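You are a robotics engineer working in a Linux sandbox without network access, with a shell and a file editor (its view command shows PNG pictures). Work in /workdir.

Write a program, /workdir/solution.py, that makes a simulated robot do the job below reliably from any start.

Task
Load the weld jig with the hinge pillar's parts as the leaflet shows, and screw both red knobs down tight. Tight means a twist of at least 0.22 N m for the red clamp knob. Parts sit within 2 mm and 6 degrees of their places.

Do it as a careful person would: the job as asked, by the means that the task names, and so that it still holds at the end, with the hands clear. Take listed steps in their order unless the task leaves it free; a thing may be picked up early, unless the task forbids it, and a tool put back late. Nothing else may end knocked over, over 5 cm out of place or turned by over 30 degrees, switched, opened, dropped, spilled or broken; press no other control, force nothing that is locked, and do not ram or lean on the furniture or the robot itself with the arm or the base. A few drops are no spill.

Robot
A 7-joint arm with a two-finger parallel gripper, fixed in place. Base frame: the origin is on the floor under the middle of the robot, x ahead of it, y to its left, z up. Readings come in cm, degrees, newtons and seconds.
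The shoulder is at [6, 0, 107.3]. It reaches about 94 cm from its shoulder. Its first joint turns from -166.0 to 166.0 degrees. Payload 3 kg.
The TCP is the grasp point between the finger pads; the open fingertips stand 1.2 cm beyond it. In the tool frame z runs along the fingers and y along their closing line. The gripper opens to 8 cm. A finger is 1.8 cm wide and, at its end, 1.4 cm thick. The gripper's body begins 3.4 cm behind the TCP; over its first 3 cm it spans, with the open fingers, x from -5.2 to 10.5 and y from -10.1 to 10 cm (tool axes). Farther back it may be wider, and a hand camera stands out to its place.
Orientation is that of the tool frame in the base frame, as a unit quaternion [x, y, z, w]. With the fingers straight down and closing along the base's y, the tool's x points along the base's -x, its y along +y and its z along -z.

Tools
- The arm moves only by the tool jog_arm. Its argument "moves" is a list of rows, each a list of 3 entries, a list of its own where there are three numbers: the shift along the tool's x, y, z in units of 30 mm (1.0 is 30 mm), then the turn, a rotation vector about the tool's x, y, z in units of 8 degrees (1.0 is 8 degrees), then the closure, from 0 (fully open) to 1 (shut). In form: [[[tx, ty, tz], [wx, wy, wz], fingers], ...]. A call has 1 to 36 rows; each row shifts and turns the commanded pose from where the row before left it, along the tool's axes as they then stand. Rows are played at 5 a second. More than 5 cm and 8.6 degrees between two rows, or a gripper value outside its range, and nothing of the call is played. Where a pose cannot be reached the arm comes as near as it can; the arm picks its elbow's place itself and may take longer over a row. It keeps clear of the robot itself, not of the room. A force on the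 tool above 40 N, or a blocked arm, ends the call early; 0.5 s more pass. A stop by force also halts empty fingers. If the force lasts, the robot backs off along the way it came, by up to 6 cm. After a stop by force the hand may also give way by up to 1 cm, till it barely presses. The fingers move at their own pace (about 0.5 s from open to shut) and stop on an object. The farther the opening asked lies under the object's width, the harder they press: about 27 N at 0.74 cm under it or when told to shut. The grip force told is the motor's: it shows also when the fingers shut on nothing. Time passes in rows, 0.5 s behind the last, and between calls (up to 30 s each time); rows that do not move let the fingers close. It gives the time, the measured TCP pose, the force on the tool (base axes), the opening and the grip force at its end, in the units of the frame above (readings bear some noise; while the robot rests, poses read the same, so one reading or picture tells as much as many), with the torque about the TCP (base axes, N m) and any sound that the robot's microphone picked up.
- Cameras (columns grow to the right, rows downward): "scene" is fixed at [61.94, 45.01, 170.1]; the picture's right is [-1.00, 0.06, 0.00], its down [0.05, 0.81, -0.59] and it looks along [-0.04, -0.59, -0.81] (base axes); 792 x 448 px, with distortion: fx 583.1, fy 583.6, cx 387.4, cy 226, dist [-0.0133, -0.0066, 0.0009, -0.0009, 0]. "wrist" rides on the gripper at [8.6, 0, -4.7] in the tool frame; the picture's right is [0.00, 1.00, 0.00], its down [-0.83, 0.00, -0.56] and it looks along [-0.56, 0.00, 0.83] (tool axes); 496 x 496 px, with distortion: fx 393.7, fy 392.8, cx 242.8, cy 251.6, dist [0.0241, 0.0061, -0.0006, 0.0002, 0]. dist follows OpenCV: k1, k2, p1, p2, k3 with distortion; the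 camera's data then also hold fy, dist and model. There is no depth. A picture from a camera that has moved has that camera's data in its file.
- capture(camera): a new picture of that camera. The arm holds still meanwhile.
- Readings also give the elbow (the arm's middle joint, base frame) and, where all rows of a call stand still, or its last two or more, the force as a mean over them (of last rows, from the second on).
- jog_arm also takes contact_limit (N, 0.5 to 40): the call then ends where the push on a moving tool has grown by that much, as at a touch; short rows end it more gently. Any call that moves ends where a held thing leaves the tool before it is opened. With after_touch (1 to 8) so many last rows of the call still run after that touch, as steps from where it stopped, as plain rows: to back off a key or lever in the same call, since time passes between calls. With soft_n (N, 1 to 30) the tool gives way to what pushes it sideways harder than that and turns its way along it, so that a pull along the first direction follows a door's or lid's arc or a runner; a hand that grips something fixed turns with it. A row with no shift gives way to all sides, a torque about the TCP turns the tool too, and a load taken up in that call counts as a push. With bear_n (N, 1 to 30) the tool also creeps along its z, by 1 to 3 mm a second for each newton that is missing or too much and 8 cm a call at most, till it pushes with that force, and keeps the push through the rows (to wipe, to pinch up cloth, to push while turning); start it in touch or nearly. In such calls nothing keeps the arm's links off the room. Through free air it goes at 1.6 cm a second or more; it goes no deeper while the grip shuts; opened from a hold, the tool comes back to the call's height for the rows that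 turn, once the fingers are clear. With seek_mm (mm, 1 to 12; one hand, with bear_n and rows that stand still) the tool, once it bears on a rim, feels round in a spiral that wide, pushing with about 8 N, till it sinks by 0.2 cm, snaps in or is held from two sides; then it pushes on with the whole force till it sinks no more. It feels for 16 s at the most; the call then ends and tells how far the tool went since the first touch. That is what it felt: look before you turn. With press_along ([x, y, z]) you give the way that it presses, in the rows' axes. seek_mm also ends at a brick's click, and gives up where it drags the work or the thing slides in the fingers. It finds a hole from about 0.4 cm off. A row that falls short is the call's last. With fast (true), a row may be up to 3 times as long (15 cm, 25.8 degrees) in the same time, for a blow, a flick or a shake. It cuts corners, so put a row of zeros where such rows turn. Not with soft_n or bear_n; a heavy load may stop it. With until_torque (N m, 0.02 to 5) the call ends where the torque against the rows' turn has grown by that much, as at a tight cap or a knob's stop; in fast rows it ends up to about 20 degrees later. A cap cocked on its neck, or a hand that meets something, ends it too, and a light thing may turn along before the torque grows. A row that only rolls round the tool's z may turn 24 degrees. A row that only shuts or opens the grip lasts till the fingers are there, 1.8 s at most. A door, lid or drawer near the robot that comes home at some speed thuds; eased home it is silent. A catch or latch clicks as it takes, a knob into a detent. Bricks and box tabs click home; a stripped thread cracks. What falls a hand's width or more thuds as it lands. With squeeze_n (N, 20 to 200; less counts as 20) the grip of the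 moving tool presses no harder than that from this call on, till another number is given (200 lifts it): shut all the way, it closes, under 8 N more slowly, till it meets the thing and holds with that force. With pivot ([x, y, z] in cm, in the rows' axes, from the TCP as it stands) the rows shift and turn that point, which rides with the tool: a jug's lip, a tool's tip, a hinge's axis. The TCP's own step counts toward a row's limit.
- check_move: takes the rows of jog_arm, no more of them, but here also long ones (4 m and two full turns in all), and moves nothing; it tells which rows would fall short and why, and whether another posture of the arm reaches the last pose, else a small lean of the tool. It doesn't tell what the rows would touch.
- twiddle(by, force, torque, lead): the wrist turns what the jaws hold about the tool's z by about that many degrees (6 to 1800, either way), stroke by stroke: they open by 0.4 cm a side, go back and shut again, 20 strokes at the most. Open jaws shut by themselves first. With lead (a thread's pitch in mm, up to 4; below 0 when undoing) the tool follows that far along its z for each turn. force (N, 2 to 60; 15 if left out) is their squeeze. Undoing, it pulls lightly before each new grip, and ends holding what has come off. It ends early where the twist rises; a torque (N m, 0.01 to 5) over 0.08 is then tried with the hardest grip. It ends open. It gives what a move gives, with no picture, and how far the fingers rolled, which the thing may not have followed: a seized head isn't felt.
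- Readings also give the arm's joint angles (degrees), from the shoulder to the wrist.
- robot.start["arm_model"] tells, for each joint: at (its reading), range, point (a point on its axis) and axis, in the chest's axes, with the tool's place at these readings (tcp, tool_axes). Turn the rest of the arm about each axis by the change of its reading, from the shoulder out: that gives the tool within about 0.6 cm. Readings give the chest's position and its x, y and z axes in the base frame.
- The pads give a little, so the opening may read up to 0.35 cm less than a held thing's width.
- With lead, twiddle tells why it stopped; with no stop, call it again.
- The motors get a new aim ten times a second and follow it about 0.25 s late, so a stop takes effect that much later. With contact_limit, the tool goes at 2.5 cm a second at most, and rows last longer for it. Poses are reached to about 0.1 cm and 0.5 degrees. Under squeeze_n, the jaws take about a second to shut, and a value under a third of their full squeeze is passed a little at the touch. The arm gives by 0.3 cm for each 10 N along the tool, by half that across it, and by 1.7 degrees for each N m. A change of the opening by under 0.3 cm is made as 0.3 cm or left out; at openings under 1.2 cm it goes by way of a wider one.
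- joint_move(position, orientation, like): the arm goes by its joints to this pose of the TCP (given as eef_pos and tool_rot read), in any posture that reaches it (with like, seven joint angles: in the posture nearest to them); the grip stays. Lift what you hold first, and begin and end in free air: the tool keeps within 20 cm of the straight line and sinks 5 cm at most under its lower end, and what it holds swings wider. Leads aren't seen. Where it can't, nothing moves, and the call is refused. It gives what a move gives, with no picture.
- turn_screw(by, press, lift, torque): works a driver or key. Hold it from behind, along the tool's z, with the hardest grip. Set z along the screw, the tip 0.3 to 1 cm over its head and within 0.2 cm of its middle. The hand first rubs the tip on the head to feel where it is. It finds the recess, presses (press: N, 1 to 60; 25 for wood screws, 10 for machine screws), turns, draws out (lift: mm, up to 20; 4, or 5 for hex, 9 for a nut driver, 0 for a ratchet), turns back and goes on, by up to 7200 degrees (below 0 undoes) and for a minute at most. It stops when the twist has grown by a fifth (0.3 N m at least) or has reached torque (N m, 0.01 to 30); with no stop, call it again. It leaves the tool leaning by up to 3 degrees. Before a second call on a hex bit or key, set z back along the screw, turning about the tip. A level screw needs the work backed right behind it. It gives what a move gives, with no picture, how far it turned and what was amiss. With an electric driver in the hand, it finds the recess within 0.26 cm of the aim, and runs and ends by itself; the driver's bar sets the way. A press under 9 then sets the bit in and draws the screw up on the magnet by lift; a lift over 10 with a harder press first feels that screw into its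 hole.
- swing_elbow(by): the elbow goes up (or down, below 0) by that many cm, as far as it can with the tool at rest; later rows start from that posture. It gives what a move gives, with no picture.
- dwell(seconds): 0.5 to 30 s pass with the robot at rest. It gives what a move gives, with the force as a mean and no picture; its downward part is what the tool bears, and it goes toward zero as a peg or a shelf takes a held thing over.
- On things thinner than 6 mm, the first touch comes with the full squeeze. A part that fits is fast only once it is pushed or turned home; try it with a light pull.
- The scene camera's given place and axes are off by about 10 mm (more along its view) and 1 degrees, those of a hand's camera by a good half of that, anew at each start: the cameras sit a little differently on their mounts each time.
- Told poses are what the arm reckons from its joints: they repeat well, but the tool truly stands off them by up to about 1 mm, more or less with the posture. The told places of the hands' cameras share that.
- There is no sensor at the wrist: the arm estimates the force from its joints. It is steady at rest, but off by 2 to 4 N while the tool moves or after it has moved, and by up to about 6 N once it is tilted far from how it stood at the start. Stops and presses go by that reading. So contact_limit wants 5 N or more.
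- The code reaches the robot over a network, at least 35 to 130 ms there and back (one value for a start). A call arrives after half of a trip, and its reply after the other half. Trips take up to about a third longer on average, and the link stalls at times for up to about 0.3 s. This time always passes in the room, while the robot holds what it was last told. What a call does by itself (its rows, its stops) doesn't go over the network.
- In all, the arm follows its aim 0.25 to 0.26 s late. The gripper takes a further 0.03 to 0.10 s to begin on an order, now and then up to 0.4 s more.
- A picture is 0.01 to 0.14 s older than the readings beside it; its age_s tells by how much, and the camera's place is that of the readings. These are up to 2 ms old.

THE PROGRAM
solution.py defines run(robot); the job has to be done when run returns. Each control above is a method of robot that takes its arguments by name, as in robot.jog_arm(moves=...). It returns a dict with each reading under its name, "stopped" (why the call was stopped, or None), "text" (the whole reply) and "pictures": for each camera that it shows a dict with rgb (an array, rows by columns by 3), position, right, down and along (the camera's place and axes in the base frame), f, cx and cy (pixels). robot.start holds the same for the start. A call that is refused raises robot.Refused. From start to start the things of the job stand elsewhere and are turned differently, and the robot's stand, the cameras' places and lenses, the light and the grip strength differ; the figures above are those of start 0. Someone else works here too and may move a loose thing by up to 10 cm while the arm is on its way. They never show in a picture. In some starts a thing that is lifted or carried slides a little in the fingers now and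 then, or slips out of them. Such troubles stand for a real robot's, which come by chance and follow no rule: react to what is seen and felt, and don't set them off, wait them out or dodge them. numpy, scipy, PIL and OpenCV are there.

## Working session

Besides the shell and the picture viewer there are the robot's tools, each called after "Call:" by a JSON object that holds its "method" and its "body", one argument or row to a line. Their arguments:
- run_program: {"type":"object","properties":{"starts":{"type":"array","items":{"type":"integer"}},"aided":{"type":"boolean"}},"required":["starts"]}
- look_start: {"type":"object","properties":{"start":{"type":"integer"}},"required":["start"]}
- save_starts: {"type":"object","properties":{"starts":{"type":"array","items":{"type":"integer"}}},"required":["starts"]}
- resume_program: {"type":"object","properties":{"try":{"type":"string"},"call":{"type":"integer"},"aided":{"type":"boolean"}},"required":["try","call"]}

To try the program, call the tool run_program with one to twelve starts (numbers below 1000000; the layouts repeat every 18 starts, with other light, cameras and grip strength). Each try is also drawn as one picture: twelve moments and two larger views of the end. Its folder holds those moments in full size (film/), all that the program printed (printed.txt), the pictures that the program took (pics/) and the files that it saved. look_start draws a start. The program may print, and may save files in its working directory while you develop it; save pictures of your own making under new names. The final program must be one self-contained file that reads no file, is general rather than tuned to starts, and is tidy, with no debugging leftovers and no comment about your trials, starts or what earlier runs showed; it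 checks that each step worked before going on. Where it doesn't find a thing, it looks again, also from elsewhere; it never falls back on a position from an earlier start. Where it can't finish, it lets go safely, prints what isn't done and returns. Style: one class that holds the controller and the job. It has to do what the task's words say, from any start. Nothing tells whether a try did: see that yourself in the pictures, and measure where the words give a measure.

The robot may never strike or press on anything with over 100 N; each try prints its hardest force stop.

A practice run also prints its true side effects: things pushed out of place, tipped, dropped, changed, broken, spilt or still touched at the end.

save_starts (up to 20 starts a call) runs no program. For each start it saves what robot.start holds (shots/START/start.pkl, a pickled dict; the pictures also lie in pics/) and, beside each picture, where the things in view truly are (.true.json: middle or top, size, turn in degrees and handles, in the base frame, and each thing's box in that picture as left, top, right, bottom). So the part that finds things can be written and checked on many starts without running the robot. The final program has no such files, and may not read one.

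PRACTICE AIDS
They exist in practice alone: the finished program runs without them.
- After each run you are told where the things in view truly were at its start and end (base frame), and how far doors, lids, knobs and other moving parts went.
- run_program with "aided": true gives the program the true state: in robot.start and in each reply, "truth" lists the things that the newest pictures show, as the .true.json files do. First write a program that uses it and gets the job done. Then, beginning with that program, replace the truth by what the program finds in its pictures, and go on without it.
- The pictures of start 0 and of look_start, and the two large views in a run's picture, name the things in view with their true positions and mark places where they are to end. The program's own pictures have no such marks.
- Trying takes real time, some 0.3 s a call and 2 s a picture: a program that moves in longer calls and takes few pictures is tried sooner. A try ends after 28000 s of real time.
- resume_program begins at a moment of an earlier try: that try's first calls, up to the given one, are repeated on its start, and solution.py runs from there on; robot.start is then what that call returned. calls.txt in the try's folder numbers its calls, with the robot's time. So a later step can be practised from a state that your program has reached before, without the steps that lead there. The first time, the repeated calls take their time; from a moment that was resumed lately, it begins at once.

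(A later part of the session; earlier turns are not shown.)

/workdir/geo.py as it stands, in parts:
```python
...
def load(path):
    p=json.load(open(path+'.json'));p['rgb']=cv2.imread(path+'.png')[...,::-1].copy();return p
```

View /workdir/tmp/a.png

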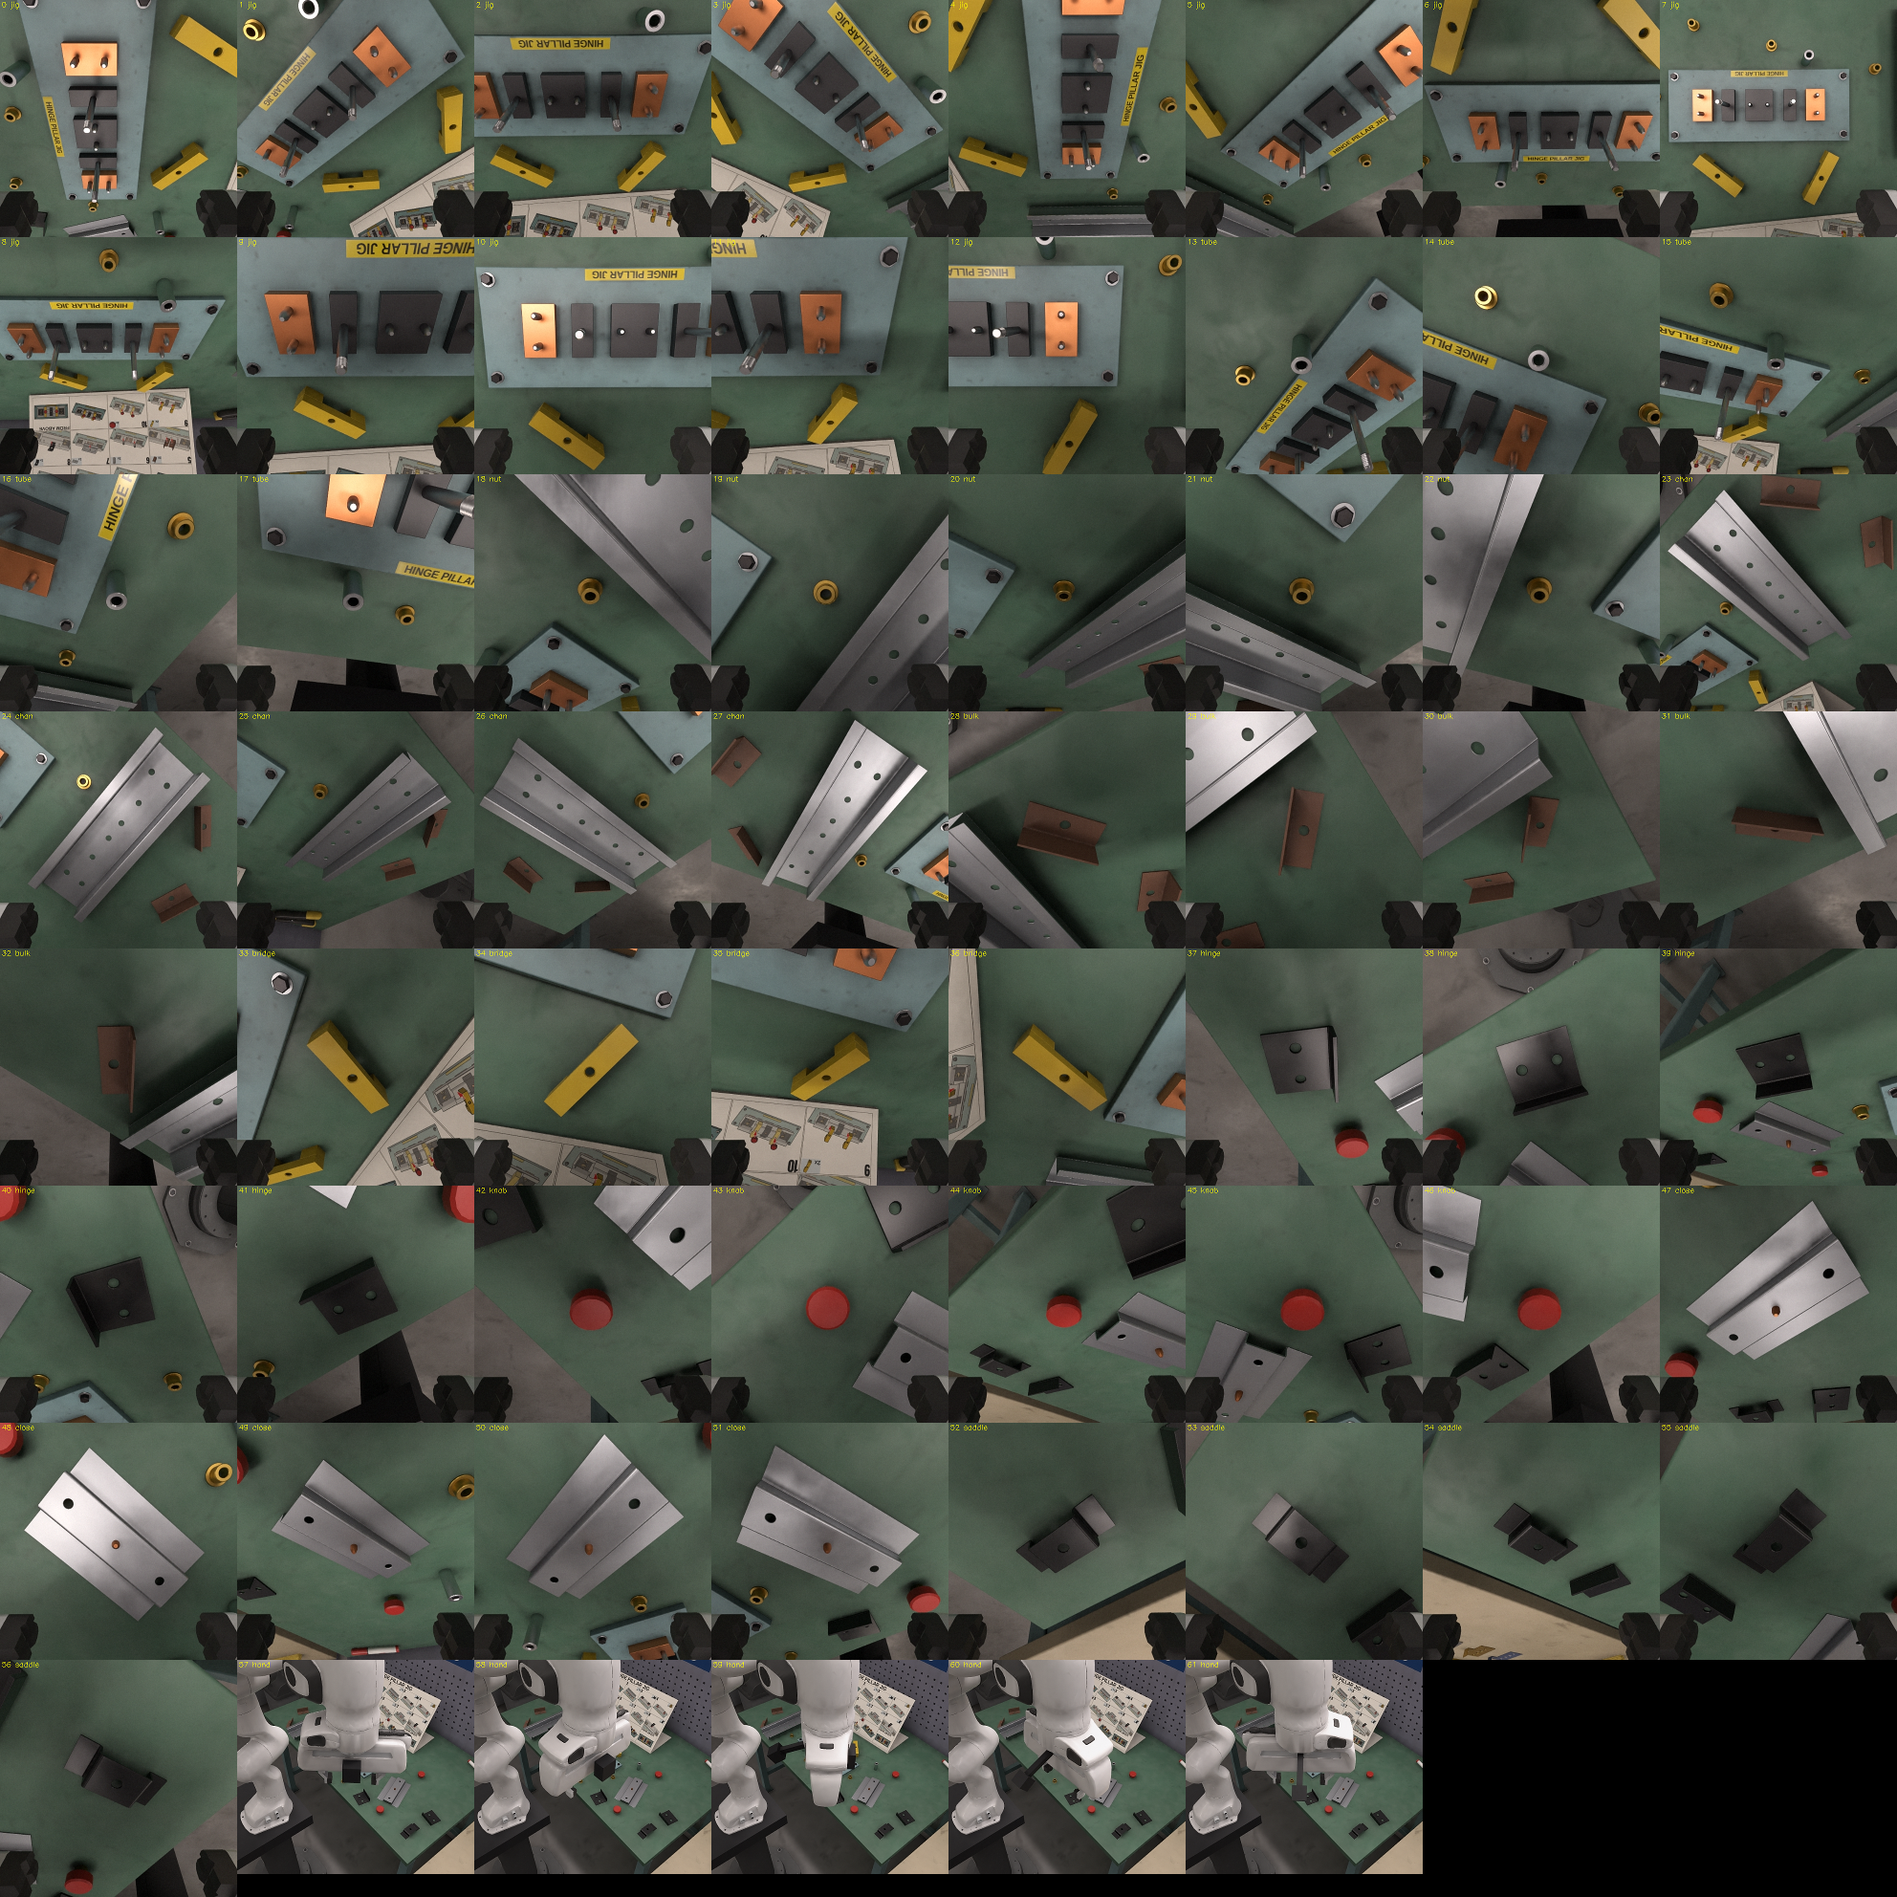

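```bash
mkdir -p /workdir/src && cd /workdir && cat > src/a_head.py <<'E'
"""Loads the hinge pillar's parts into the weld jig and screws both clamp knobs tight.

The wrist camera is calibrated on the jig, and every part is found by fitting the edges
of its model to the pictures: on the bench, in the fingers and on its seat.
Lengths are in cm and angles in degrees; a pose is a 4 x 4 matrix in the base frame.
"""
from itertools import combinations, product
from types import SimpleNamespace

import cv2
import numpy as np
from numpy.linalg import inv, norm
from scipy.spatial.transform import Rotation

UP = np.array([0.0, 0.0, 1.0])


def frame(position=(0, 0, 0), turn=(0, 0, 0)):
    """Pose, or stack of poses, from positions and rotation vectors."""
    position, turn = np.broadcast_arrays(np.asarray(position, float), np.asarray(turn, float))
    pose = np.zeros(position.shape[:-1] + (4, 4))
    matrices = Rotation.from_rotvec(turn.reshape(-1, 3).copy(), degrees=True).as_matrix()
    pose[..., :3, :3] = matrices.reshape(position.shape + (3,))
    pose[..., :3, 3] = position
    pose[..., 3, 3] = 1
    return pose


def spin(angle):
    """Turn, or stack of turns, about z."""
    return frame(turn=np.multiply.outer(angle, UP))


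def raised(pose, height):
    return frame(np.multiply.outer(height, UP)) @ pose


def carry(pose, points):
    """Points given in a pose's frame, seen from its parent frame."""
    return points @ np.swapaxes(pose[..., :3, :3], -1, -2) + pose[..., None, :3, 3]


def turn_of(pose):
    return Rotation.from_matrix(pose[..., :3, :3]).as_rotvec(degrees=True)


def unit(vectors):
    return vectors / (norm(vectors, axis=-1, keepdims=True) + 1e-12)


def dot(first, second):
    return np.sum(first * second, axis=-1)


def bearing(vectors):
    return np.degrees(np.arctan2(vectors[..., 1], vectors[..., 0]))


def steps(limit, step):
    """Multiples of step from -limit to limit."""
    count = int(limit / step + 1e-6)
    return np.arange(-count, count + 1) * step


def grid(*axes):
    return np.stack(np.meshgrid(*axes, indexing="ij"), -1).reshape(-1, len(axes)).astype(float)


def circle(x, y, radius, z, count):
    angle = np.arange(count) * 2 * np.pi / count
    return np.c_[x + radius * np.cos(angle), y + radius * np.sin(angle), np.full(count, z)]


def paired(*boxes):
    """The boxes and their mirror images across y = 0."""
    return [*boxes, *((x0, x1, -y1, -y0, z0, z1) for x0, x1, y0, y1, z0, z1 in boxes)]


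def hat(length, crown, brim, height, sheet, flipped=False):
    """Boxes of a sheet bent to a hat section that runs along x."""
    top, foot = (height - sheet, height), (0, sheet)
    if flipped:
        top, foot = foot, top
    return [(-length, length, -crown, crown, *top),
            *paired((-length, length, crown - sheet, crown, 0, height),
                    (-length, length, crown - sheet, brim, *foot))]


def solid(boxes=(), rods=(), rings=(), spacing=0.35, **traits):
    """Model made of boxes (x0, x1, y0, y1, z0, z1), upright rods (x, y, r, z0, z1) and visible
    circles (x, y, r, z). It holds points on its sharp edges, on its surface and in its body."""
    boxes = np.reshape(boxes, (-1, 3, 2)).astype(float)
    edges, tangents, surface, body, corners = [], [], [], [], []
    for box in boxes:
        for axis, (low, high) in enumerate(box):
            count = int(np.ceil((high - low) / spacing))
            lines = list(box)
            lines[axis] = low + (high - low) * (np.arange(count) + 0.5) / count
            points = grid(*lines)
            surface.append(points)
            if high - low > 0.45:
                touched = np.all(np.abs(points[:, None] - boxes.mean(2)) < np.ptp(boxes, axis=2) / 2 + 0.01, axis=2)
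                edges.append(points[touched.sum(1) == 1])
                tangents.append(np.tile(np.eye(3)[axis], (len(edges[-1]), 1)))
        surface.append(grid(*(np.arange(low + 0.5, high, 3.5 * spacing) if high - low > 1 else [high]
                              for low, high in box[:2]), box[2, 1:]))
        body.append(grid(*(low + (high - low) * np.array([0.15, 0.5, 0.85] if high - low > 2.5 else [0.5])
                           for low, high in box)))
        corners.append(grid(*box))
    for x, y, radius, low, high in rods:
        surface += [circle(x, y, radius, z, int(8 + 10 * radius)) for z in np.append(np.arange(high, low, -0.5), low)]
        body.append(circle(x, y, 0.78 * radius, high, 8))
        corners.append(np.vstack([circle(x, y, radius, z, 16) for z in (low, high)]))
    for x, y, radius, z in rings:
        edges.append(circle(x, y, radius, z, int(np.clip(45 * radius, 10, 48))))
        tangents.append(unit(np.cross(UP, edges[-1] - (x, y, z))))
    hull = np.vstack(corners)
    bounds = np.c_[hull.min(0), hull.max(0)]
    return SimpleNamespace(boxes=boxes, rods=np.reshape(rods, (-1, 5)), edges=np.vstack(edges),
                           tangents=np.vstack(tangents), surface=np.vstack(surface), body=np.vstack(body),
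                           corners=corners, hull=hull, bounds=bounds, middle=bounds.mean(1),
                           radius=norm(hull - bounds.mean(1), axis=1).max(), **traits)


# The jig's frame lies on the bench under its middle, x along it and y away from the robot.
STUDS = [(-5.8, 0), (5.8, 0)]
MIDDLE_PINS = [(-1.6, 0), (1.6, 0)]
OUTER_PINS = list(product((-10.6, 10.6), (-1.6, 1.6)))

MODELS = {
    "jig": solid(
        boxes=[(-17.5, 17.5, -7, 7, 0, 1)] + [(x - half, x + half, -3, 3, 1, 2.2) for x, half in
                                              ((0, 2.6), (-5.8, 1.2), (5.8, 1.2), (-10.6, 1.8), (10.6, 1.8))],
        rods=[(*at, 0.4, 2.2, top) for places, top in ((STUDS, 8.7), (MIDDLE_PINS, 3.3), (OUTER_PINS, 3.8))
              for at in places],
        rings=[(*at, radius, top) for places, radius, top in
               ((STUDS, 0.3, 8.8), (MIDDLE_PINS, 0.18, 3.6), (OUTER_PINS, 0.18, 4.1)) for at in places]),
    "leaflet": solid(boxes=[(-21, 21, 0, 0.05, 0, 29.7)], spacing=0.6, colour="white"),
    "channel": solid(
        boxes=hat(14.5, 3.75, 5.2, 2.95, 0.15, flipped=True),
        rings=[(*at, 0.47, z) for at in STUDS + MIDDLE_PINS + OUTER_PINS for z in (0, 0.15)],
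        colour="grey", folds=2),
    "hinge plate": solid(
        boxes=[(-2.6, 3.1, -3.1, 3.1, 0, 0.3), (2.8, 3.1, -3.1, 3.1, 0, 2.2)],
        rings=[(0, y, 0.47, z) for y in (-1.6, 1.6) for z in (0, 0.3)],
        colour="grey", folds=1),
    "nut": solid(
        rods=[(0, 0, 0.8, 0.22, 1.25), (0, 0, 1.1, 0, 0.22)],
        rings=[(0, 0, 0.8, 1.25), (0, 0, 0.45, 1.25), (0, 0, 1.1, 0.22), (0, 0, 1.1, 0), (0, 0, 0.45, 0)],
        colour="yellow", folds=24),
    "bulkhead": solid(
        boxes=[(-1.2, 1.5, -3.4, 3.4, 0, 0.2), (1.3, 1.5, -3.4, 3.4, 0, 2.6)],
        rings=[(0, 0, 0.47, z) for z in (0, 0.2)],
        colour="brown", folds=1),
    "tube": solid(
        rods=[(0, 0, 0.9, 0, 4.2)],
        rings=[(0, 0, radius, z) for radius in (0.88, 0.55) for z in (0, 4.2)],
        colour="grey", folds=24),
    "closing plate": solid(
        boxes=hat(7.8, 2.08, 5.2, 1.55, 0.15), rods=[(0, 0, 0.4, 1.55, 2.2)],
        rings=[(*at, 0.47, z) for at in STUDS for z in (1.4, 1.55)] + [(0, 0, 0.18, 2.55)],
        colour="grey", folds=2),
    "saddle": solid(
        boxes=hat(1.7, 2.35, 4.2, 1.6, 0.18), rings=[(0, 0, 0.47, z) for z in (1.42, 1.6)],
        colour="grey", folds=2),
    "bridge": solid(
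        boxes=[(-1.1, 1.1, -5, 5, 1.5, 2.6), *paired((-1.1, 1.1, 2.3, 5, 0, 1.5))],
        rings=[(0, 0, 0.55, 2.6), (0, 0, 0.55, 1.5)],
        colour="yellow", folds=2),
    "knob": solid(
        rods=[(0, 0, 1.7, 1.1, 2.2), (0, 0, 0.9, 0, 1.1)],
        rings=[(0, 0, 1.7, 1.1), (0, 0, 1.7, 2.2), (0, 0, 1.5, 2.4), (0, 0, 0.9, 0)],
        colour="red", folds=24),
}

# The leaflet's steps in their order: each kind of part with its seats (x, y, z, turn) on the jig.
SEATS = {
    "channel": [(0, 0, 2.2, 0)],
    "hinge plate": [(10.6, 0, 2.35, 0), (-10.6, 0, 2.35, 180)],
    "nut": [(*at, 2.65, 0) for at in OUTER_PINS],
    "bulkhead": [(1.6, 0, 2.35, 0), (-1.6, 0, 2.35, 180)],
    "tube": [(*at, 2.35, 0) for at in STUDS],
    "closing plate": [(0, 0, 5.15, 0)],
    "saddle": [(0, 0, 5.3, 0)],
    "bridge": [(*at, 5.3, 0) for at in STUDS],
    "knob": [(*at, 7.9, 0) for at in STUDS],
}

# The hand's half at y > 0 as boxes in the tool frame; a finger's y counts from its pad.
FINGER = np.reshape([(-0.9, 0.9, 0, 1.35, -0.55, 1.2), (-0.95, 0.95, 0, 1.7, -1.05, -0.55),
                     (-1.0, 1.0, 0, 2.0, -1.4, -1.05), (-1.05, 1.05, 0, 2.65, -3.4, -1.4)], (-1, 3, 2))
PALM = np.reshape([(-2.05, 2.05, -1, 10.1, -5.2, -3.4), (-2.7, 2.7, -1, 10.3, -10, -5.2),
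                   (-5.25, -2, -1, 1.6, -7.6, -4.1), (7.2, 11.4, -1, 1.4, -7.7, -3.8),
                   (2, 9, -1, 1.4, -10, -5.8), (-6, 6, -1, 6, -32, -9.5)], (-1, 3, 2))
E
cat > src/b_motion.py <<'E'


class JigLoader:
    """Moves the arm, reads the wrist camera and loads the jig step by step."""

    def __init__(self, robot):
        self.robot = robot
        self.state = robot.start
        self.shoulder = np.add(robot.start["chest position"], robot.start["arm_model"]["point"][1])
        self.camera = inv(self.tool) @ self.told_eye(robot.start["pictures"]["wrist"])
        self.mount = np.eye(4)      # correction of the camera's told place
        self.bench = 74.0           # height of the bench top, refined on the jig
        self.opening = 8.0          # the opening asked of the fingers
        self.things = []            # all that has been found, each with its kind and pose
        self.views = []             # pictures of the bench from above
        self.jig = None
        self.held = None
        self.grasp = None

    # ---------------------------------------------------------------- arm

    @property
    def tool(self):
        return frame(self.state["eef_pos"], Rotation.from_quat(self.state["tool_rot"]).as_rotvec(degrees=True))

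    def unfold(self, poses):
        """Tool poses as position, heading of the camera's side from the arm's direction, and tilt."""
        axis = np.cross(-UP, poses[..., :3, 2])
        tilt = unit(axis) * np.degrees(np.arccos(np.clip(-poses[..., 2, 2:3], -1, 1)))
        heading = bearing((frame(turn=-tilt) @ poses)[..., :3, 0]) - bearing(poses[..., :3, 3] - self.shoulder)
        return np.concatenate([poses[..., :3, 3], (heading[..., None] - 45) % 360 + 45, tilt[..., :2]], -1)

    def fold(self, values):
        heading = values[..., 3] + bearing(values[..., :3] - self.shoulder)
        tilt = np.concatenate([values[..., 4:], 0 * values[..., :1]], -1)
        return frame(values[..., :3], tilt) @ spin(heading) @ frame(turn=(180, 0, 0))

    def strain(self, poses):
        """Cost of the arm's posture at tool poses, elbow up; infinite where they are out of reach."""
        upper, fore = 32.66, 39.28
        along, side = poses[..., :3, 2], poses[..., :3, 0]
        flange = poses[..., :3, 3] - 20.7 * along - self.shoulder
        forearm = unit(flange * (1, 1, 0))
        for _ in range(8):
            offset = unit(forearm - dot(forearm, along)[..., None] * along)
            wrist = flange - 8.8 * offset
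            span = norm(wrist, axis=-1)
            bend = np.arccos(np.clip((span ** 2 + fore ** 2 - upper ** 2) / (2 * span * fore), -1, 1))
            slope = (np.arcsin(wrist[..., 2] / span) - bend - np.radians(12.1))[..., None]
            forearm = unit(wrist * (1, 1, 0)) * np.cos(slope) + UP * np.sin(slope)
        roll = np.degrees(np.arctan2(dot(np.cross(side, offset), along), -dot(offset, side)))
        heading = self.unfold(poses)[..., 3]
        roll = 180 - heading + (roll + heading) % 360 - 180
        spare_roll = np.minimum(164 - np.abs(roll + 45), 175 - np.abs(heading - 225))
        spare_span = upper + fore - span
        flexed = np.degrees(np.arccos(np.clip(dot(forearm, along), -1, 1)))
        possible = (spare_span > 0.25) & (span > 27) & (spare_roll > 17) & (flexed > 10) & (offset[..., 2] > -0.8)
        cost = np.maximum(0, 2.5 - spare_span) * 0.6 + np.maximum(0, 40 - spare_roll) * 0.02
        return np.where(possible, cost + np.maximum(0, 25 - flexed) * 0.03, np.inf)

    def rows(self, path):
        """Rows of jog_arm that lead from the tool's pose through the poses of a path."""
        moves = inv(np.concatenate([self.tool[None], path[:-1]])) @ path
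        return [[(move[:3, 3] / 3).tolist(), (turn_of(move) / 8).tolist(), 1 - self.opening / 8] for move in moves]

    def line(self, start, goal, step=4.0):
        """Poses on the straight way from start to goal, a row apart."""
        turn = turn_of(inv(start) @ goal)
        shift = goal[:3, 3] - start[:3, 3]
        count = int(max(1, np.ceil(norm(shift) / step), np.ceil(norm(turn) / min(7.5, 3 * step))))
        share = np.arange(1, count + 1)[:, None] / count
        return frame(share * shift) @ start @ frame(turn=share * turn)

    def follow(self, path, **limits):
        """Plays a path; returns why it was stopped, or None."""
        rows = self.rows(path)
        for first in range(0, len(rows), 36):
            self.state = self.robot.jog_arm(moves=rows[first:first + 36], **limits)
            if self.state["stopped"]:
                break
        return self.state["stopped"]

    def glide(self, goal, step=2.0, **limits):
        return self.follow(self.line(self.tool, goal, step), **limits)

    def settle(self, goal, tolerance=0.04):
        """Brings the tool to a nearby pose and corrects what the joints' friction leaves over."""
        for _ in range(4):
            error = inv(goal) @ self.tool
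            if norm(error[:3, 3]) < tolerance and norm(turn_of(error)) < 10 * tolerance:
                break
            if self.glide(goal, 1.0):
                break

    def set_fingers(self, opening):
        self.opening = opening
        self.state = self.robot.jog_arm(moves=[[[0, 0, 0], [0, 0, 0], 1 - opening / 8]])

    # ---------------------------------------------------------------- room to move

    def obstacles(self, without=None):
        """Points on the surfaces of all known things."""
        clouds = [carry(thing.pose, MODELS[thing.kind].surface) for thing in self.things
                  if thing is not without and thing is not self.held]
        return np.vstack([np.zeros((0, 3)), *clouds])

    @staticmethod
    def hand(*openings):
        """Boxes of the hand's half, with the finger swept through the openings."""
        finger = FINGER.copy()
        finger[:, 1] += (min(openings) / 2, max(openings) / 2)
        return np.concatenate([finger, PALM])

    @staticmethod
    def distance(pose, boxes, cloud):
        """Least distance, axis by axis, from points to boxes that are mirrored across y = 0."""
        if not len(cloud):
            return np.inf
        local = ((cloud - pose[:3, 3]) @ pose[:3, :3]).T.astype(np.float32)
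        local[1] = np.abs(local[1])
        middle, half = (part.T[..., None].astype(np.float32) for part in (boxes.mean(2), np.ptp(boxes, axis=2) / 2))
        return float((np.abs(local[:, None] - middle) - half).max(0).min())

    def headroom(self, poses, boxes):
        """Height of the mirrored boxes' lowest corner over the bench."""
        upward = poses[..., 2, :3].copy()
        upward[..., 1] = -np.abs(upward[..., 1])
        lowest = (upward[..., None, :, None] * boxes).min(-1).sum(-1).min(-1)
        return poses[..., 2, 3] + lowest - self.bench

    def loads(self, poses):
        """The hand and what it holds at these tool poses, each as its poses and boxes."""
        loads = [(poses, self.hand(self.state["finger_gap"]))]
        if self.held:
            loads.append((poses @ self.grasp.part, MODELS[self.held.kind].bounds[None]))
        return loads

    def route(self, goal):
        """Path up, across and down to a goal that keeps the hand and its load clear of all things."""
        start, end = self.unfold(self.tool), self.unfold(goal)
        step = 2.0 if self.held and self.held.kind == "channel" else 3.5
        count = int(max(norm(end[:3] - start[:3]) / step, norm(end[3:] - start[3:]) / (2 * step))) + 2
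        share = (1 - np.cos(np.linspace(0, np.pi, count + 2)))[:, None] / 4 + np.linspace(0, 0.5, count + 2)[:, None]
        straight = start + share * (end - start)
        inward = unit((self.shoulder - straight[:, :3]) * (1, 1, 0)) * np.sin(np.pi * share)
        cloud = self.obstacles()
        cloud = cloud[cloud[:, 2] > self.bench + 3.5]
        for height, bulge in sorted(product(np.arange(6, 46, 2), (0, 6, 12)), key=sum):
            values = straight.copy()
            values[:, :3] += bulge * inward
            values[:, 2] = np.maximum(values[:, 2], self.bench + height)
            across = self.fold(values)
            if all(self.headroom(poses, boxes).min() > 5.2
                   and all(self.distance(pose, boxes, cloud) > 1.3 for pose in poses)
                   for poses, boxes in self.loads(across)) and np.isfinite(self.strain(across[2:-2])).all():
                corners = [self.tool, *across, goal]
                return np.concatenate([self.line(*leg, 1.3 * step) for leg in zip(corners, corners[1:])])
        return None

    def travel(self, goal):
        """Goes to a pose through free air; tells whether the tool got there."""
        for _ in range(2):
            path = self.route(goal)
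            if path is None:
                return False
            if not self.follow(path):
                return True
            if self.held:
                return False
            self.glide(raised(self.tool, 3))
        return False

    def viewpoints(self, target, distance, slants=(0, 15, 30, 45), headings=range(90, 361, 30)):
        """Tool poses from which the camera looks at a point, the steepest and nearest first."""
        turn, slant = grid(headings, slants).T
        lean = np.degrees(np.arccos(self.camera[2, 2]))
        poses = spin(turn + bearing(target - self.shoulder)) @ frame(turn=(180, 0, 0))
        poses = poses @ frame(turn=np.outer(lean - slant, (0, 1, 0)))
        eyes = poses @ self.camera
        poses = frame(target - distance * eyes[:, :3, 2] - eyes[:, :3, 3]) @ poses
        cost = self.strain(poses) + slant / 30 + np.abs(self.unfold(poses) - self.unfold(self.tool))[:, 3] / 200
        cloud, hand = self.obstacles(), self.hand(0, 8)
        return [poses[i] for i in np.argsort(cost) if np.isfinite(cost[i])
                and self.headroom(poses[i], hand) > 6 and self.distance(poses[i], hand, cloud) > 2]

    def look_at(self, target, distance, **choice):
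        """Takes a picture of a point from the best place that can be reached, or returns None."""
        for pose in self.viewpoints(np.asarray(target, float), distance, **choice)[:3]:
            if self.travel(pose):
                return self.look()
        return None
E
cat > src/c_vision.py <<'E'

    # ---------------------------------------------------------------- pictures

    @staticmethod
    def told_eye(picture):
        axes = Rotation.from_matrix(np.c_[picture["right"], picture["down"], picture["along"]])
        return frame(picture["position"], axes.as_rotvec(degrees=True))

    def look(self):
        """Takes a wrist picture and derives its tints and its field of edge directions."""
        picture = self.robot.capture(camera="wrist")["pictures"]["wrist"]
        lens = np.array([[picture["f"], 0, picture["cx"]], [0, picture["fy"], picture["cy"]], [0, 0, 1.0]])
        rgb = np.asarray(picture["rgb"], np.float32)
        maps = cv2.initUndistortRectifyMap(lens, np.array(picture["dist"], float), None, lens,
                                           rgb.shape[1::-1], cv2.CV_32FC1)
        image = cv2.GaussianBlur(cv2.remap(rgb, *maps, cv2.INTER_CUBIC, borderMode=cv2.BORDER_REPLICATE), (0, 0), 0.6)
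        smooth = np.maximum(cv2.GaussianBlur(image, (0, 0), 0.8), 0)
        across, down = (cv2.Sobel(smooth, -1, *order, scale=1 / 8) for order in ((1, 0), (0, 1)))
        power = dot(across, across) + dot(down, down)
        floor = 5 * np.median(power) + (0.012 * smooth.mean(2)) ** 2 + 0.3
        field = (dot(across, across) - dot(down, down) + 2j * dot(across, down)) / (power + floor)
        levels = np.log(smooth + 8)
        eye = self.told_eye(picture)
        return SimpleNamespace(image=image, field=field.astype(np.complex64), lens=lens, eye=eye,
                               tool=eye @ inv(self.camera), gap=self.state["finger_gap"], light=smooth.mean(2),
                               red=levels[..., 0] - levels[..., 1], blue=levels[..., 2] - levels[..., 1])

    def project(self, view, points, pose=np.eye(4)):
        local = carry(inv(view.eye @ self.mount) @ pose, points)
        return local[..., :2] / np.maximum(local[..., 2:], 0.5) * np.diag(view.lens)[:2] + view.lens[:2, 2]

    def back_project(self, view, pixels, height):
        """Points at a height that show at these pixels."""
        eye = view.eye @ self.mount
        rays = np.c_[pixels, np.ones(len(pixels))] @ inv(view.lens).T @ eye[:3, :3].T
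        return eye[:3, 3] + rays * (height - eye[2, 3]) / np.minimum(rays[:, 2:], -0.05)

    @staticmethod
    def sample(layer, pixels):
        """Values of a picture's layer at pixels; zero outside the picture."""
        index = np.rint(pixels).astype(int)
        column, row = np.clip(index[..., 0], 0, layer.shape[1] - 1), np.clip(index[..., 1], 0, layer.shape[0] - 1)
        return layer[row, column] * ((column == index[..., 0]) & (row == index[..., 1]))

    @staticmethod
    def screened(points, eye, boxes, rods=(), margin=-0.012):
        """Which points lie behind boxes or rods, as seen from the eye."""
        ray = eye - points
        ray[np.abs(ray) < 1e-9] = 1e-9
        cuts = ((boxes + (-margin, margin))[None] - points[:, None, :, None]) / ray[:, None, :, None]
        enter, leave = np.minimum(cuts[..., 0], cuts[..., 1]).max(2), np.maximum(cuts[..., 0], cuts[..., 1]).min(2)
        hidden = ((leave > enter) & (leave > 0) & (enter < 1)).any(1)
        for x, y, radius, low, high in rods:
            offset, square = points[:, :2] - (x, y), dot(ray[:, :2], ray[:, :2])
            nearest = -dot(offset, ray[:, :2]) / square
            chord = np.sqrt(np.maximum(nearest ** 2 - (dot(offset, offset) - (radius + margin) ** 2) / square, 0))
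            ends = np.sort((np.array([low - margin, high + margin]) - points[:, 2:]) / ray[:, 2:])
            enter, leave = np.maximum(nearest - chord, ends[:, 0]), np.minimum(nearest + chord, ends[:, 1])
            hidden |= (leave > enter) & (leave > 0)
        return hidden

    def finger_boxes(self, view):
        boxes = self.hand(view.gap)[:len(FINGER)].reshape(-1, 6)
        return np.reshape(paired(*boxes), (-1, 3, 2))

    def outline(self, view, thing, pose):
        """Points and tangents on the edges of a thing that a picture would show at this pose."""
        model, eye = MODELS[thing.kind], (view.eye @ self.mount)[None, :3, 3]
        own_eye = carry(inv(pose), eye)[0]
        points, tangents = [model.edges], [model.tangents]
        for x, y, radius, low, high in model.rods:
            toward = own_eye[:2] - (x, y)
            heights = np.arange(low + 0.12, high - 0.2, 0.2)
            for side in (-1, 1):
                angle = np.radians(bearing(toward)) + side * np.arccos(min(1, radius / norm(toward)))
                points.append(grid([x + radius * np.cos(angle)], [y + radius * np.sin(angle)], heights))
                tangents.append(np.tile(UP, (len(heights), 1)))
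        points, tangents = np.vstack(points), np.vstack(tangents)
        pixels = self.project(view, points, pose)
        shown = np.all((pixels > 4) & (pixels < np.array(view.light.shape[::-1]) - 5), axis=1)
        shown &= ~self.screened(points, own_eye, model.boxes, model.rods)
        points, tangents = points[shown], tangents[shown]
        shown = ~self.screened(carry(inv(view.tool) @ pose, points), carry(inv(view.tool), eye)[0],
                               self.finger_boxes(view), margin=0.08)
        middle = carry(pose, model.middle[None])[0]
        for other in self.things:
            screen = MODELS[other.kind]
            offset, sight = carry(other.pose, screen.middle[None])[0] - middle, unit(eye[0] - middle)
            if other is not thing and norm(np.cross(offset, sight)) < screen.radius + model.radius:
                shown &= ~self.screened(carry(inv(other.pose) @ pose, points), carry(inv(other.pose), eye)[0],
                                        screen.boxes, screen.rods, margin=-0.06)
        return points[shown], tangents[shown]

    def normals(self, view, points, tangents, pose):
        pixels = self.project(view, points, pose)
        along = unit(self.project(view, points + 0.01 * tangents, pose) - pixels)
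        return pixels, along[..., ::-1] * (-1, 1)

    def agreement(self, field, pixels, normals):
        """From 1 where a clear edge with that normal runs through a pixel, to -1 where it runs across."""
        return (self.sample(field, pixels) * (normals[..., 0] - 1j * normals[..., 1]) ** 2).real

    def match(self, view, thing, pose, reach):
        """Looks for the picture's edge within reach pixels of each point of a thing's outline."""
        points, tangents = self.outline(view, thing, pose)
        if len(points) < 12:
            return None
        pixels, normals = self.normals(view, points, tangents, pose)
        offsets = steps(reach + 1.5, 0.5)
        profile = 0
        for side in (-1, 0, 1):
            spots = ((pixels + side * normals[:, ::-1] * (1, -1))[:, None] + offsets[:, None] * normals[:, None])
            profile = profile + cv2.remap(view.image, spots.astype(np.float32), None, cv2.INTER_CUBIC,
                                          borderMode=cv2.BORDER_REPLICATE)
        slope = norm(profile[:, 3:] - profile[:, :-3], axis=2)
        offsets = (offsets[3:] + offsets[:-3]) / 2
        peaks = (slope[:, 1:-1] >= slope[:, :-2]) & (slope[:, 1:-1] > slope[:, 2:])
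        merit = peaks * np.sqrt(slope[:, 1:-1]) * np.exp(-0.5 * (offsets[1:-1] / (0.8 * reach)) ** 2)
        best = merit.argmax(1) + 1
        before, at, after = (slope[np.arange(len(best)), best + shift] for shift in (-1, 0, 1))
        miss = offsets[best] + np.clip(0.25 * (before - after) / np.minimum(before - 2 * at + after, -1e-6), -0.5, 0.5)
        found = pixels + miss[:, None] * normals
        weight = np.maximum(self.agreement(view.field, found, normals), 0) * peaks.any(1)
        return SimpleNamespace(view=view, points=points, normals=normals, found=found, weight=weight, miss=miss)

    def solve(self, matches, pose, prior, basis, spread, scale, calibrate=False):
        """Pose that best explains matched edges and lies near the prior one. Its spread is given
        along and about the axes of a basis. On request the camera's mount is solved for as well."""
        spread = np.r_[spread[:3], np.radians(spread[3:]), [1, 1, 1, 0.02, 0.02, 0.02] if calibrate else [0] * 6]
        stiffness = 1 / np.maximum(spread, 1e-6) ** 2
        for _ in range(3):
            drift = [inv(basis) @ pose @ inv(prior) @ basis, self.mount if calibrate else np.eye(4)]
            drift = np.concatenate([np.r_[move[:3, 3], np.radians(turn_of(move))] for move in drift])
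            hessian, gradient = np.diag(stiffness), stiffness * drift
            for seen in matches:
                eye = seen.view.eye @ self.mount
                local = carry(inv(eye) @ pose, seen.points)
                error = dot(self.project(seen.view, seen.points, pose) - seen.found, seen.normals)
                pull = seen.normals * np.diag(seen.view.lens)[:2] / local[:, 2:]
                pull = np.c_[pull, -dot(pull, local[:, :2]) / local[:, 2]]
                based = pull @ (inv(eye) @ basis)[:3, :3]
                rates = np.c_[based, np.cross(carry(inv(basis) @ pose, seen.points), based),
                              -pull, -np.cross(local, pull)]
                weight = seen.weight ** 2 / (scale ** 2 + error ** 2) / 6
                hessian += rates.T @ (rates * weight[:, None])
                gradient += rates.T @ (weight * error)
            change = -np.linalg.solve(hessian, gradient)
            pose = basis @ frame(change[:3], np.degrees(change[3:6])) @ inv(basis) @ pose
            if calibrate:
                self.mount = self.mount @ frame(change[6:9], np.degrees(change[9:]))
        return pose

    def fit(self, views, thing, pose, spread, basis=None, prior=None, reaches=(6, 4, 3, 2), calibrate=False):
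        """Draws a thing's outline onto the pictures' edges. Returns its pose and the share that fits."""
        basis = frame(pose[:3, 3]) if basis is None else basis
        prior = pose if prior is None else prior
        for reach in (*reaches, None):
            matches = [seen for view in views if (seen := self.match(view, thing, pose, reach or 2))]
            if not matches:
                return pose, 0.0
            if reach:
                pose = self.solve(matches, pose, prior, basis, spread, 0.25 * reach, calibrate)
        fits = np.concatenate([seen.weight * np.exp(-0.5 * seen.miss ** 2) for seen in matches])
        return pose, float(fits.sum() / max(len(fits), 30))

    def scan(self, view, thing, typical, poses, blur):
        """Rough scores of many poses that all show the same edges as a typical one."""
        points, tangents = self.outline(view, thing, typical)
        if len(points) < 12:
            return np.zeros(len(poses))
        chosen = np.linspace(0, len(points) - 1, min(len(points), 120)).astype(int)
        if blur not in view.blurred:
            view.blurred[blur] = sum(part * cv2.GaussianBlur(layer.copy(), (0, 0), blur) for part, layer in
                                     ((1, view.field.real), (1j, view.field.imag)))
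        normals = self.normals(view, points[chosen], tangents[chosen], typical)[1]
        return self.agreement(view.blurred[blur], self.project(view, points[chosen], poses), normals).mean(1)

    @staticmethod
    def distinct(model, poses, scores, count, apart):
        """The best poses that lie apart from each other."""
        marks, chosen = carry(poses, grid(*model.bounds)), []
        free = np.isfinite(scores)
        while free.any() and len(chosen) < count:
            chosen.append(np.where(free, scores, -np.inf).argmax())
            free &= norm(marks - marks[chosen[-1]], axis=2).max(1) > apart
        return poses[chosen]

    def locate(self, view, thing, pose, spread, basis=None, step=0.15):
        """Finds a thing near a pose, up to twice its spread away. Returns its pose and the share that fits."""
        model = MODELS[thing.kind]
        basis = frame(pose[:3, 3]) if basis is None else basis
        turn_step = np.degrees(1.5 * step / model.radius)
        ranges = [steps(2 * limit, size) for limit, size in zip(spread, [step] * 3 + [turn_step] * 3)]
        widest = np.argsort([-len(values) for values in ranges])[:3]
        moves = grid(*(values if axis in widest else [0] for axis, values in enumerate(ranges)))
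        poses = basis @ frame(moves[:, :3], moves[:, 3:]) @ inv(basis) @ pose
        scores = self.scan(view, thing, pose, poses, 2.0) - 0.004 * np.sum((moves / np.maximum(spread, 1e-6)) ** 2, 1)
        starts = [pose, *self.distinct(model, poses, scores, 3, 2 * step)]
        return max((self.fit([view], thing, start, spread, basis, pose) for start in starts), key=lambda fit: fit[1])
E
sed -i 's/tool=eye @ inv(self.camera), gap=self.state\["finger_gap"\], light=smooth.mean(2),/tool=eye @ inv(self.camera), gap=self.state["finger_gap"], light=smooth.mean(2), blurred={},/' src/c_vision.py
cat > src/d_find.py <<'E'

    # ---------------------------------------------------------------- finding things

    def spot_jig(self, view):
        """Pose of the jig in a picture, from its two copper blocks, or None."""
        warm = cv2.morphologyEx((view.red - view.blue > 0.3).astype(np.uint8), cv2.MORPH_OPEN, np.ones((3, 3)))
        blocks = []
        for contour in cv2.findContours(warm, cv2.RETR_EXTERNAL, cv2.CHAIN_APPROX_SIMPLE)[0]:
            rim = self.back_project(view, contour[:, 0], self.bench + 2)[:, :2].astype(np.float32)
            middle, sides, _ = cv2.minAreaRect(rim)
            if 2.5 < min(sides) < 6 and 4.5 < max(sides) < 8.5:
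                blocks.append(np.array([*middle, self.bench]))
        fits = []
        for first, second in combinations(blocks, 2):
            if abs(norm(first - second) - 21.2) < 2.5:
                middle = (first + second) / 2
                along = (first - second) * np.sign(np.cross(first - second, middle - self.shoulder)[2])
                pose = frame(middle, bearing(along) * UP)
                fits.append(self.locate(view, SimpleNamespace(kind="jig"), pose, (0.6, 0.6, 1, 1, 1, 2), step=0.3))
        pose, share = max(fits, key=lambda fit: fit[1], default=(None, 0))
        return pose if share > 0.4 else None

    def find_jig(self):
        """Looks over the bench from high up until the jig shows."""
        for radius, direction in product((55, 70, 40), (10, 45, -25, 80, -60)):
            place = self.shoulder * (1, 1, 0) + carry(spin(direction), np.array([[radius, 0, self.bench]]))[0]
            view = self.look_at(place, 55, slants=(15, 25), headings=[180])
            pose = self.spot_jig(view) if view else None
            if pose is not None:
                self.jig = SimpleNamespace(kind="jig", seat=None,
                                           pose=frame((*pose[:2, 3], self.bench), bearing(pose[:3, 0]) * UP))
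                self.things.append(self.jig)
                return True
        return False

    def on_jig(self, x, y, z=0.0):
        return carry(self.jig.pose, np.array([[x, y, z]], float))[0]

    def calibrate(self):
        """Looks at the jig from several sides and solves for its pose and the camera's mount."""
        views, matches = [], []
        for x, distance, slant, heading in ((0, 30, 0, 180), (8, 22, 40, 180), (5, 23, 30, 100),
                                            (-8, 20, 10, 180), (-5, 23, 30, 260), (0, 26, 15, 340)):
            view = self.look_at(self.on_jig(x, 0, 2), distance, slants=[slant], headings=[heading, heading - 15])
            if view:
                pose, share = self.locate(view, self.jig, self.jig.pose, (0.8, 0.8, 0.6, 1, 1, 1), step=0.25)
                if share > 0.35:
                    views.append(view)
                    matches.append(self.match(view, self.jig, pose, 2))
        if len(views) < 4:
            return False
        pose, spread = self.jig.pose, (2, 2, 0.5, 0, 0, 3)
        for scale in (10, 3, 1):
            pose = self.solve(matches, pose, self.jig.pose, frame(pose[:3, 3]), spread, scale, calibrate=True)
        self.jig.pose, share = self.fit(views, self.jig, pose, spread, reaches=(3, 2, 2), calibrate=True)
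        self.bench = self.jig.pose[2, 3]
        return share > 0.4
E
cat > build.sh <<'E'
#!/bin/bash
# build.sh [devfile]: core.py = the program; solution.py = core (+ practice hooks)
cd /workdir; cat src/[a-z]_*.py > core.py
if [ -n "$1" ]; then cat core.py dev/hooks.py "$1" > solution.py; else cp core.py solution.py; fi
python3 -m py_compile solution.py
E
chmod +x build.sh; mkdir -p dev; cat > dev/hooks.py <<'E'


# ======== practice hooks ========
import pickle, time
np.set_printoptions(precision=3, suppress=True, linewidth=200)
LOG = []
_look = JigLoader.look
class _Spy:
    def __init__(s, robot): s.r = robot; s.start = robot.start; s.Refused = robot.Refused; s.n = 0; s.truth = robot.start.get('truth'); s.verbose = True
    def __getattr__(s, name):
        def call(**kw):
            out = getattr(s.r, name)(**kw); s.n += 1
            if name == 'capture':
                s.pic = out['pictures']['wrist']; s.truth = out.get('truth')
            elif s.verbose:
                extra = [x for x in out['text'].split('\n') if x.split(':')[0] not in ('time_s','eef_pos','tool_rot','force','moment','finger_gap','finger_force','joint angles','elbow','chest position','chest axes') and not x.startswith('joints allow')]
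                k = {a: (len(b) if a == 'moves' else b) for a, b in kw.items()}
                if 'eef_pos' in out:
                    print(f"  #{s.n} {name} {k} t{out['time_s']} p{out['eef_pos']} F{out['force']} gap {out['finger_gap']} {out['finger_force']} q{[round(x) for x in out['joint angles']]}", out['stopped'] or '', extra or '')
                else: print(f"  #{s.n} {name} {k}", out['text'])
            return out
        return call
def look(self):
    import sys
    v = _look(self)
    f = sys._getframe(1); names = []
    while f and len(names) < 3: names.append(f.f_code.co_name); f = f.f_back
    pic = {k: x for k, x in self.robot.pic.items() if k != 'rgb'}
    v.n = self.robot.n
    LOG.append(dict(n=self.robot.n, tag=names, pic=pic, state={k: x for k, x in self.state.items() if k not in ('pictures', 'truth', 'text')}, truth=self.robot.truth, mount=self.mount.copy(), bench=self.bench, camera=self.camera,
                    things=[dict(kind=t.kind, pose=t.pose.copy(), seat=t.seat is not None, held=t is self.held) for t in self.things], part=None if not self.held else self.grasp.part.copy()))
    print(f'  #{self.robot.n} look', names[:2])
    pickle.dump(LOG, open('log.pkl', 'wb'))
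    return v
JigLoader.look = look
def six(T): return np.r_[T[:3, 3], turn_of(T)]
E
cat > dev/t1.py <<'E'
def run(robot):
    j = JigLoader(_Spy(robot)); t = time.process_time()
    print('found', j.find_jig()); print(six(j.jig.pose), time.process_time() - t)
    j.look_at(j.on_jig(0, 24, 6), 58, slants=(30, 40), headings=[180])
    print('cal', j.calibrate(), six(j.jig.pose), six(j.mount), time.process_time() - t)
    for x in (-46, -23, 0, 23, 46):
        j.look_at(j.on_jig(x, 2), 44)
    print(time.process_time() - t)
E
./build.sh dev/t1.py; python3 - <<'E'
import sys;sys.path.insert(0,'/workdir')
import core,pickle,numpy as np
from core import *
np.set_printoptions(precision=3, suppress=True, linewidth=200)
for k,m in MODELS.items(): print(k,len(m.edges),len(m.surface),len(m.body),m.radius.round(2))
class R: pass
r=R();r.start=pickle.load(open('shots/13/start.pkl','rb'))
j=JigLoader(r);print(j.shoulder,j.camera,j.unfold(j.tool),j.strain(j.tool), np.abs(j.fold(j.unfold(j.tool))-j.tool).max())
L=pickle.load(open('runs/006_start13/log.pkl','rb'))
import time
for l in L[:13]:
    r.capture=lambda camera:{'pictures':{'wrist':l['pic']}}
    t=time.time();v=j.look();t1=time.time();p=j.spot_jig(v);t2=time.time()
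    q,s=j.locate(v,SimpleNamespace(kind='jig'),frame((54.4,6.7,74),(0,0,-90)),(0.8,0.8,0.6,1,1,1),step=.25)
    print(None if p is None else p[:3,3],q[:3,3],turn_of(q),round(s,2),round(t1-t,2),round(t2-t1,2),round(time.time()-t2,2))
E
```

```text
jig 1020 2306 106 19.34
leaflet 480 504 9 25.72
channel 868 2120 33 15.47
hinge plate 244 278 12 4.35
nut 172 102 16 1.27
bulkhead 178 250 18 3.88
tube 126 170 8 2.28
closing plate 426 1267 41 9.44
saddle 194 394 21 4.6
bridge 262 344 9 5.28
knob 184 168 16 2.02
[  6.02   0.   107.29] [[ 0.    -0.827 -0.563  8.62 ]
 [ 1.     0.    -0.    -0.057]
 [ 0.001 -0.563  0.827 -4.77 ]
 [ 0.     0.     0.     1.   ]] [ 43.62   15.14  102.29  157.953  -0.     -0.   ] 0.0 2.220446049250313e-16
None [54.367  6.994 74.18 ] [ -0.327   0.272 -89.956] 0.78 0.07 0.29 0.31
[54.253  6.942 74.264] [54.253  6.942 74.264] [ -0.791   0.393 -90.127] 0.71 0.07 0.51 0.32
[54.224  6.779 74.321] [54.224  6.779 74.32 ] [ -0.974   0.045 -90.073] 0.72 0.07 0.34 0.34
[54.369  6.66  74.266] [54.369  6.66  74.266] [ -0.481  -0.277 -90.055] 0.75 0.12 0.51 0.31
None [54.567  6.734 74.145] [  0.354  -0.519 -90.108] 0.72 0.07 0.0 0.32
[54.721  6.791 74.25 ] [54.721  6.791 74.25 ] [  0.947  -0.742 -90.081] 0.73 0.14 0.5 0.55
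[54.718  6.99  74.245] [54.717  6.99  74.245] [  0.792  -0.293 -89.972] 0.74 0.05 0.25 0.26
[54.412  6.68  74.267] [54.412  6.68  74.267] [ -0.25   -0.012 -89.749] 0.74 0.05 0.25 0.25
[54.084  6.723 74.189] [54.085  6.722 74.189] [ -0.673  -0.165 -90.255] 0.69 0.06 0.26 0.25
None [54.254  6.861 74.328] [ -0.826   0.236 -89.943] 0.74 0.06 0.0 0.22
None [54.391  6.814 74.284] [ -0.308  -0.047 -89.833] 0.74 0.06 0.0 0.22
None [54.271  6.778 74.374] [ -0.783   0.164 -89.959] 0.73 0.06 0.0 0.2
None [54.433  6.789 74.296] [ -0.509  -0.034 -89.864] 0.78 0.06 0.0 0.2
```

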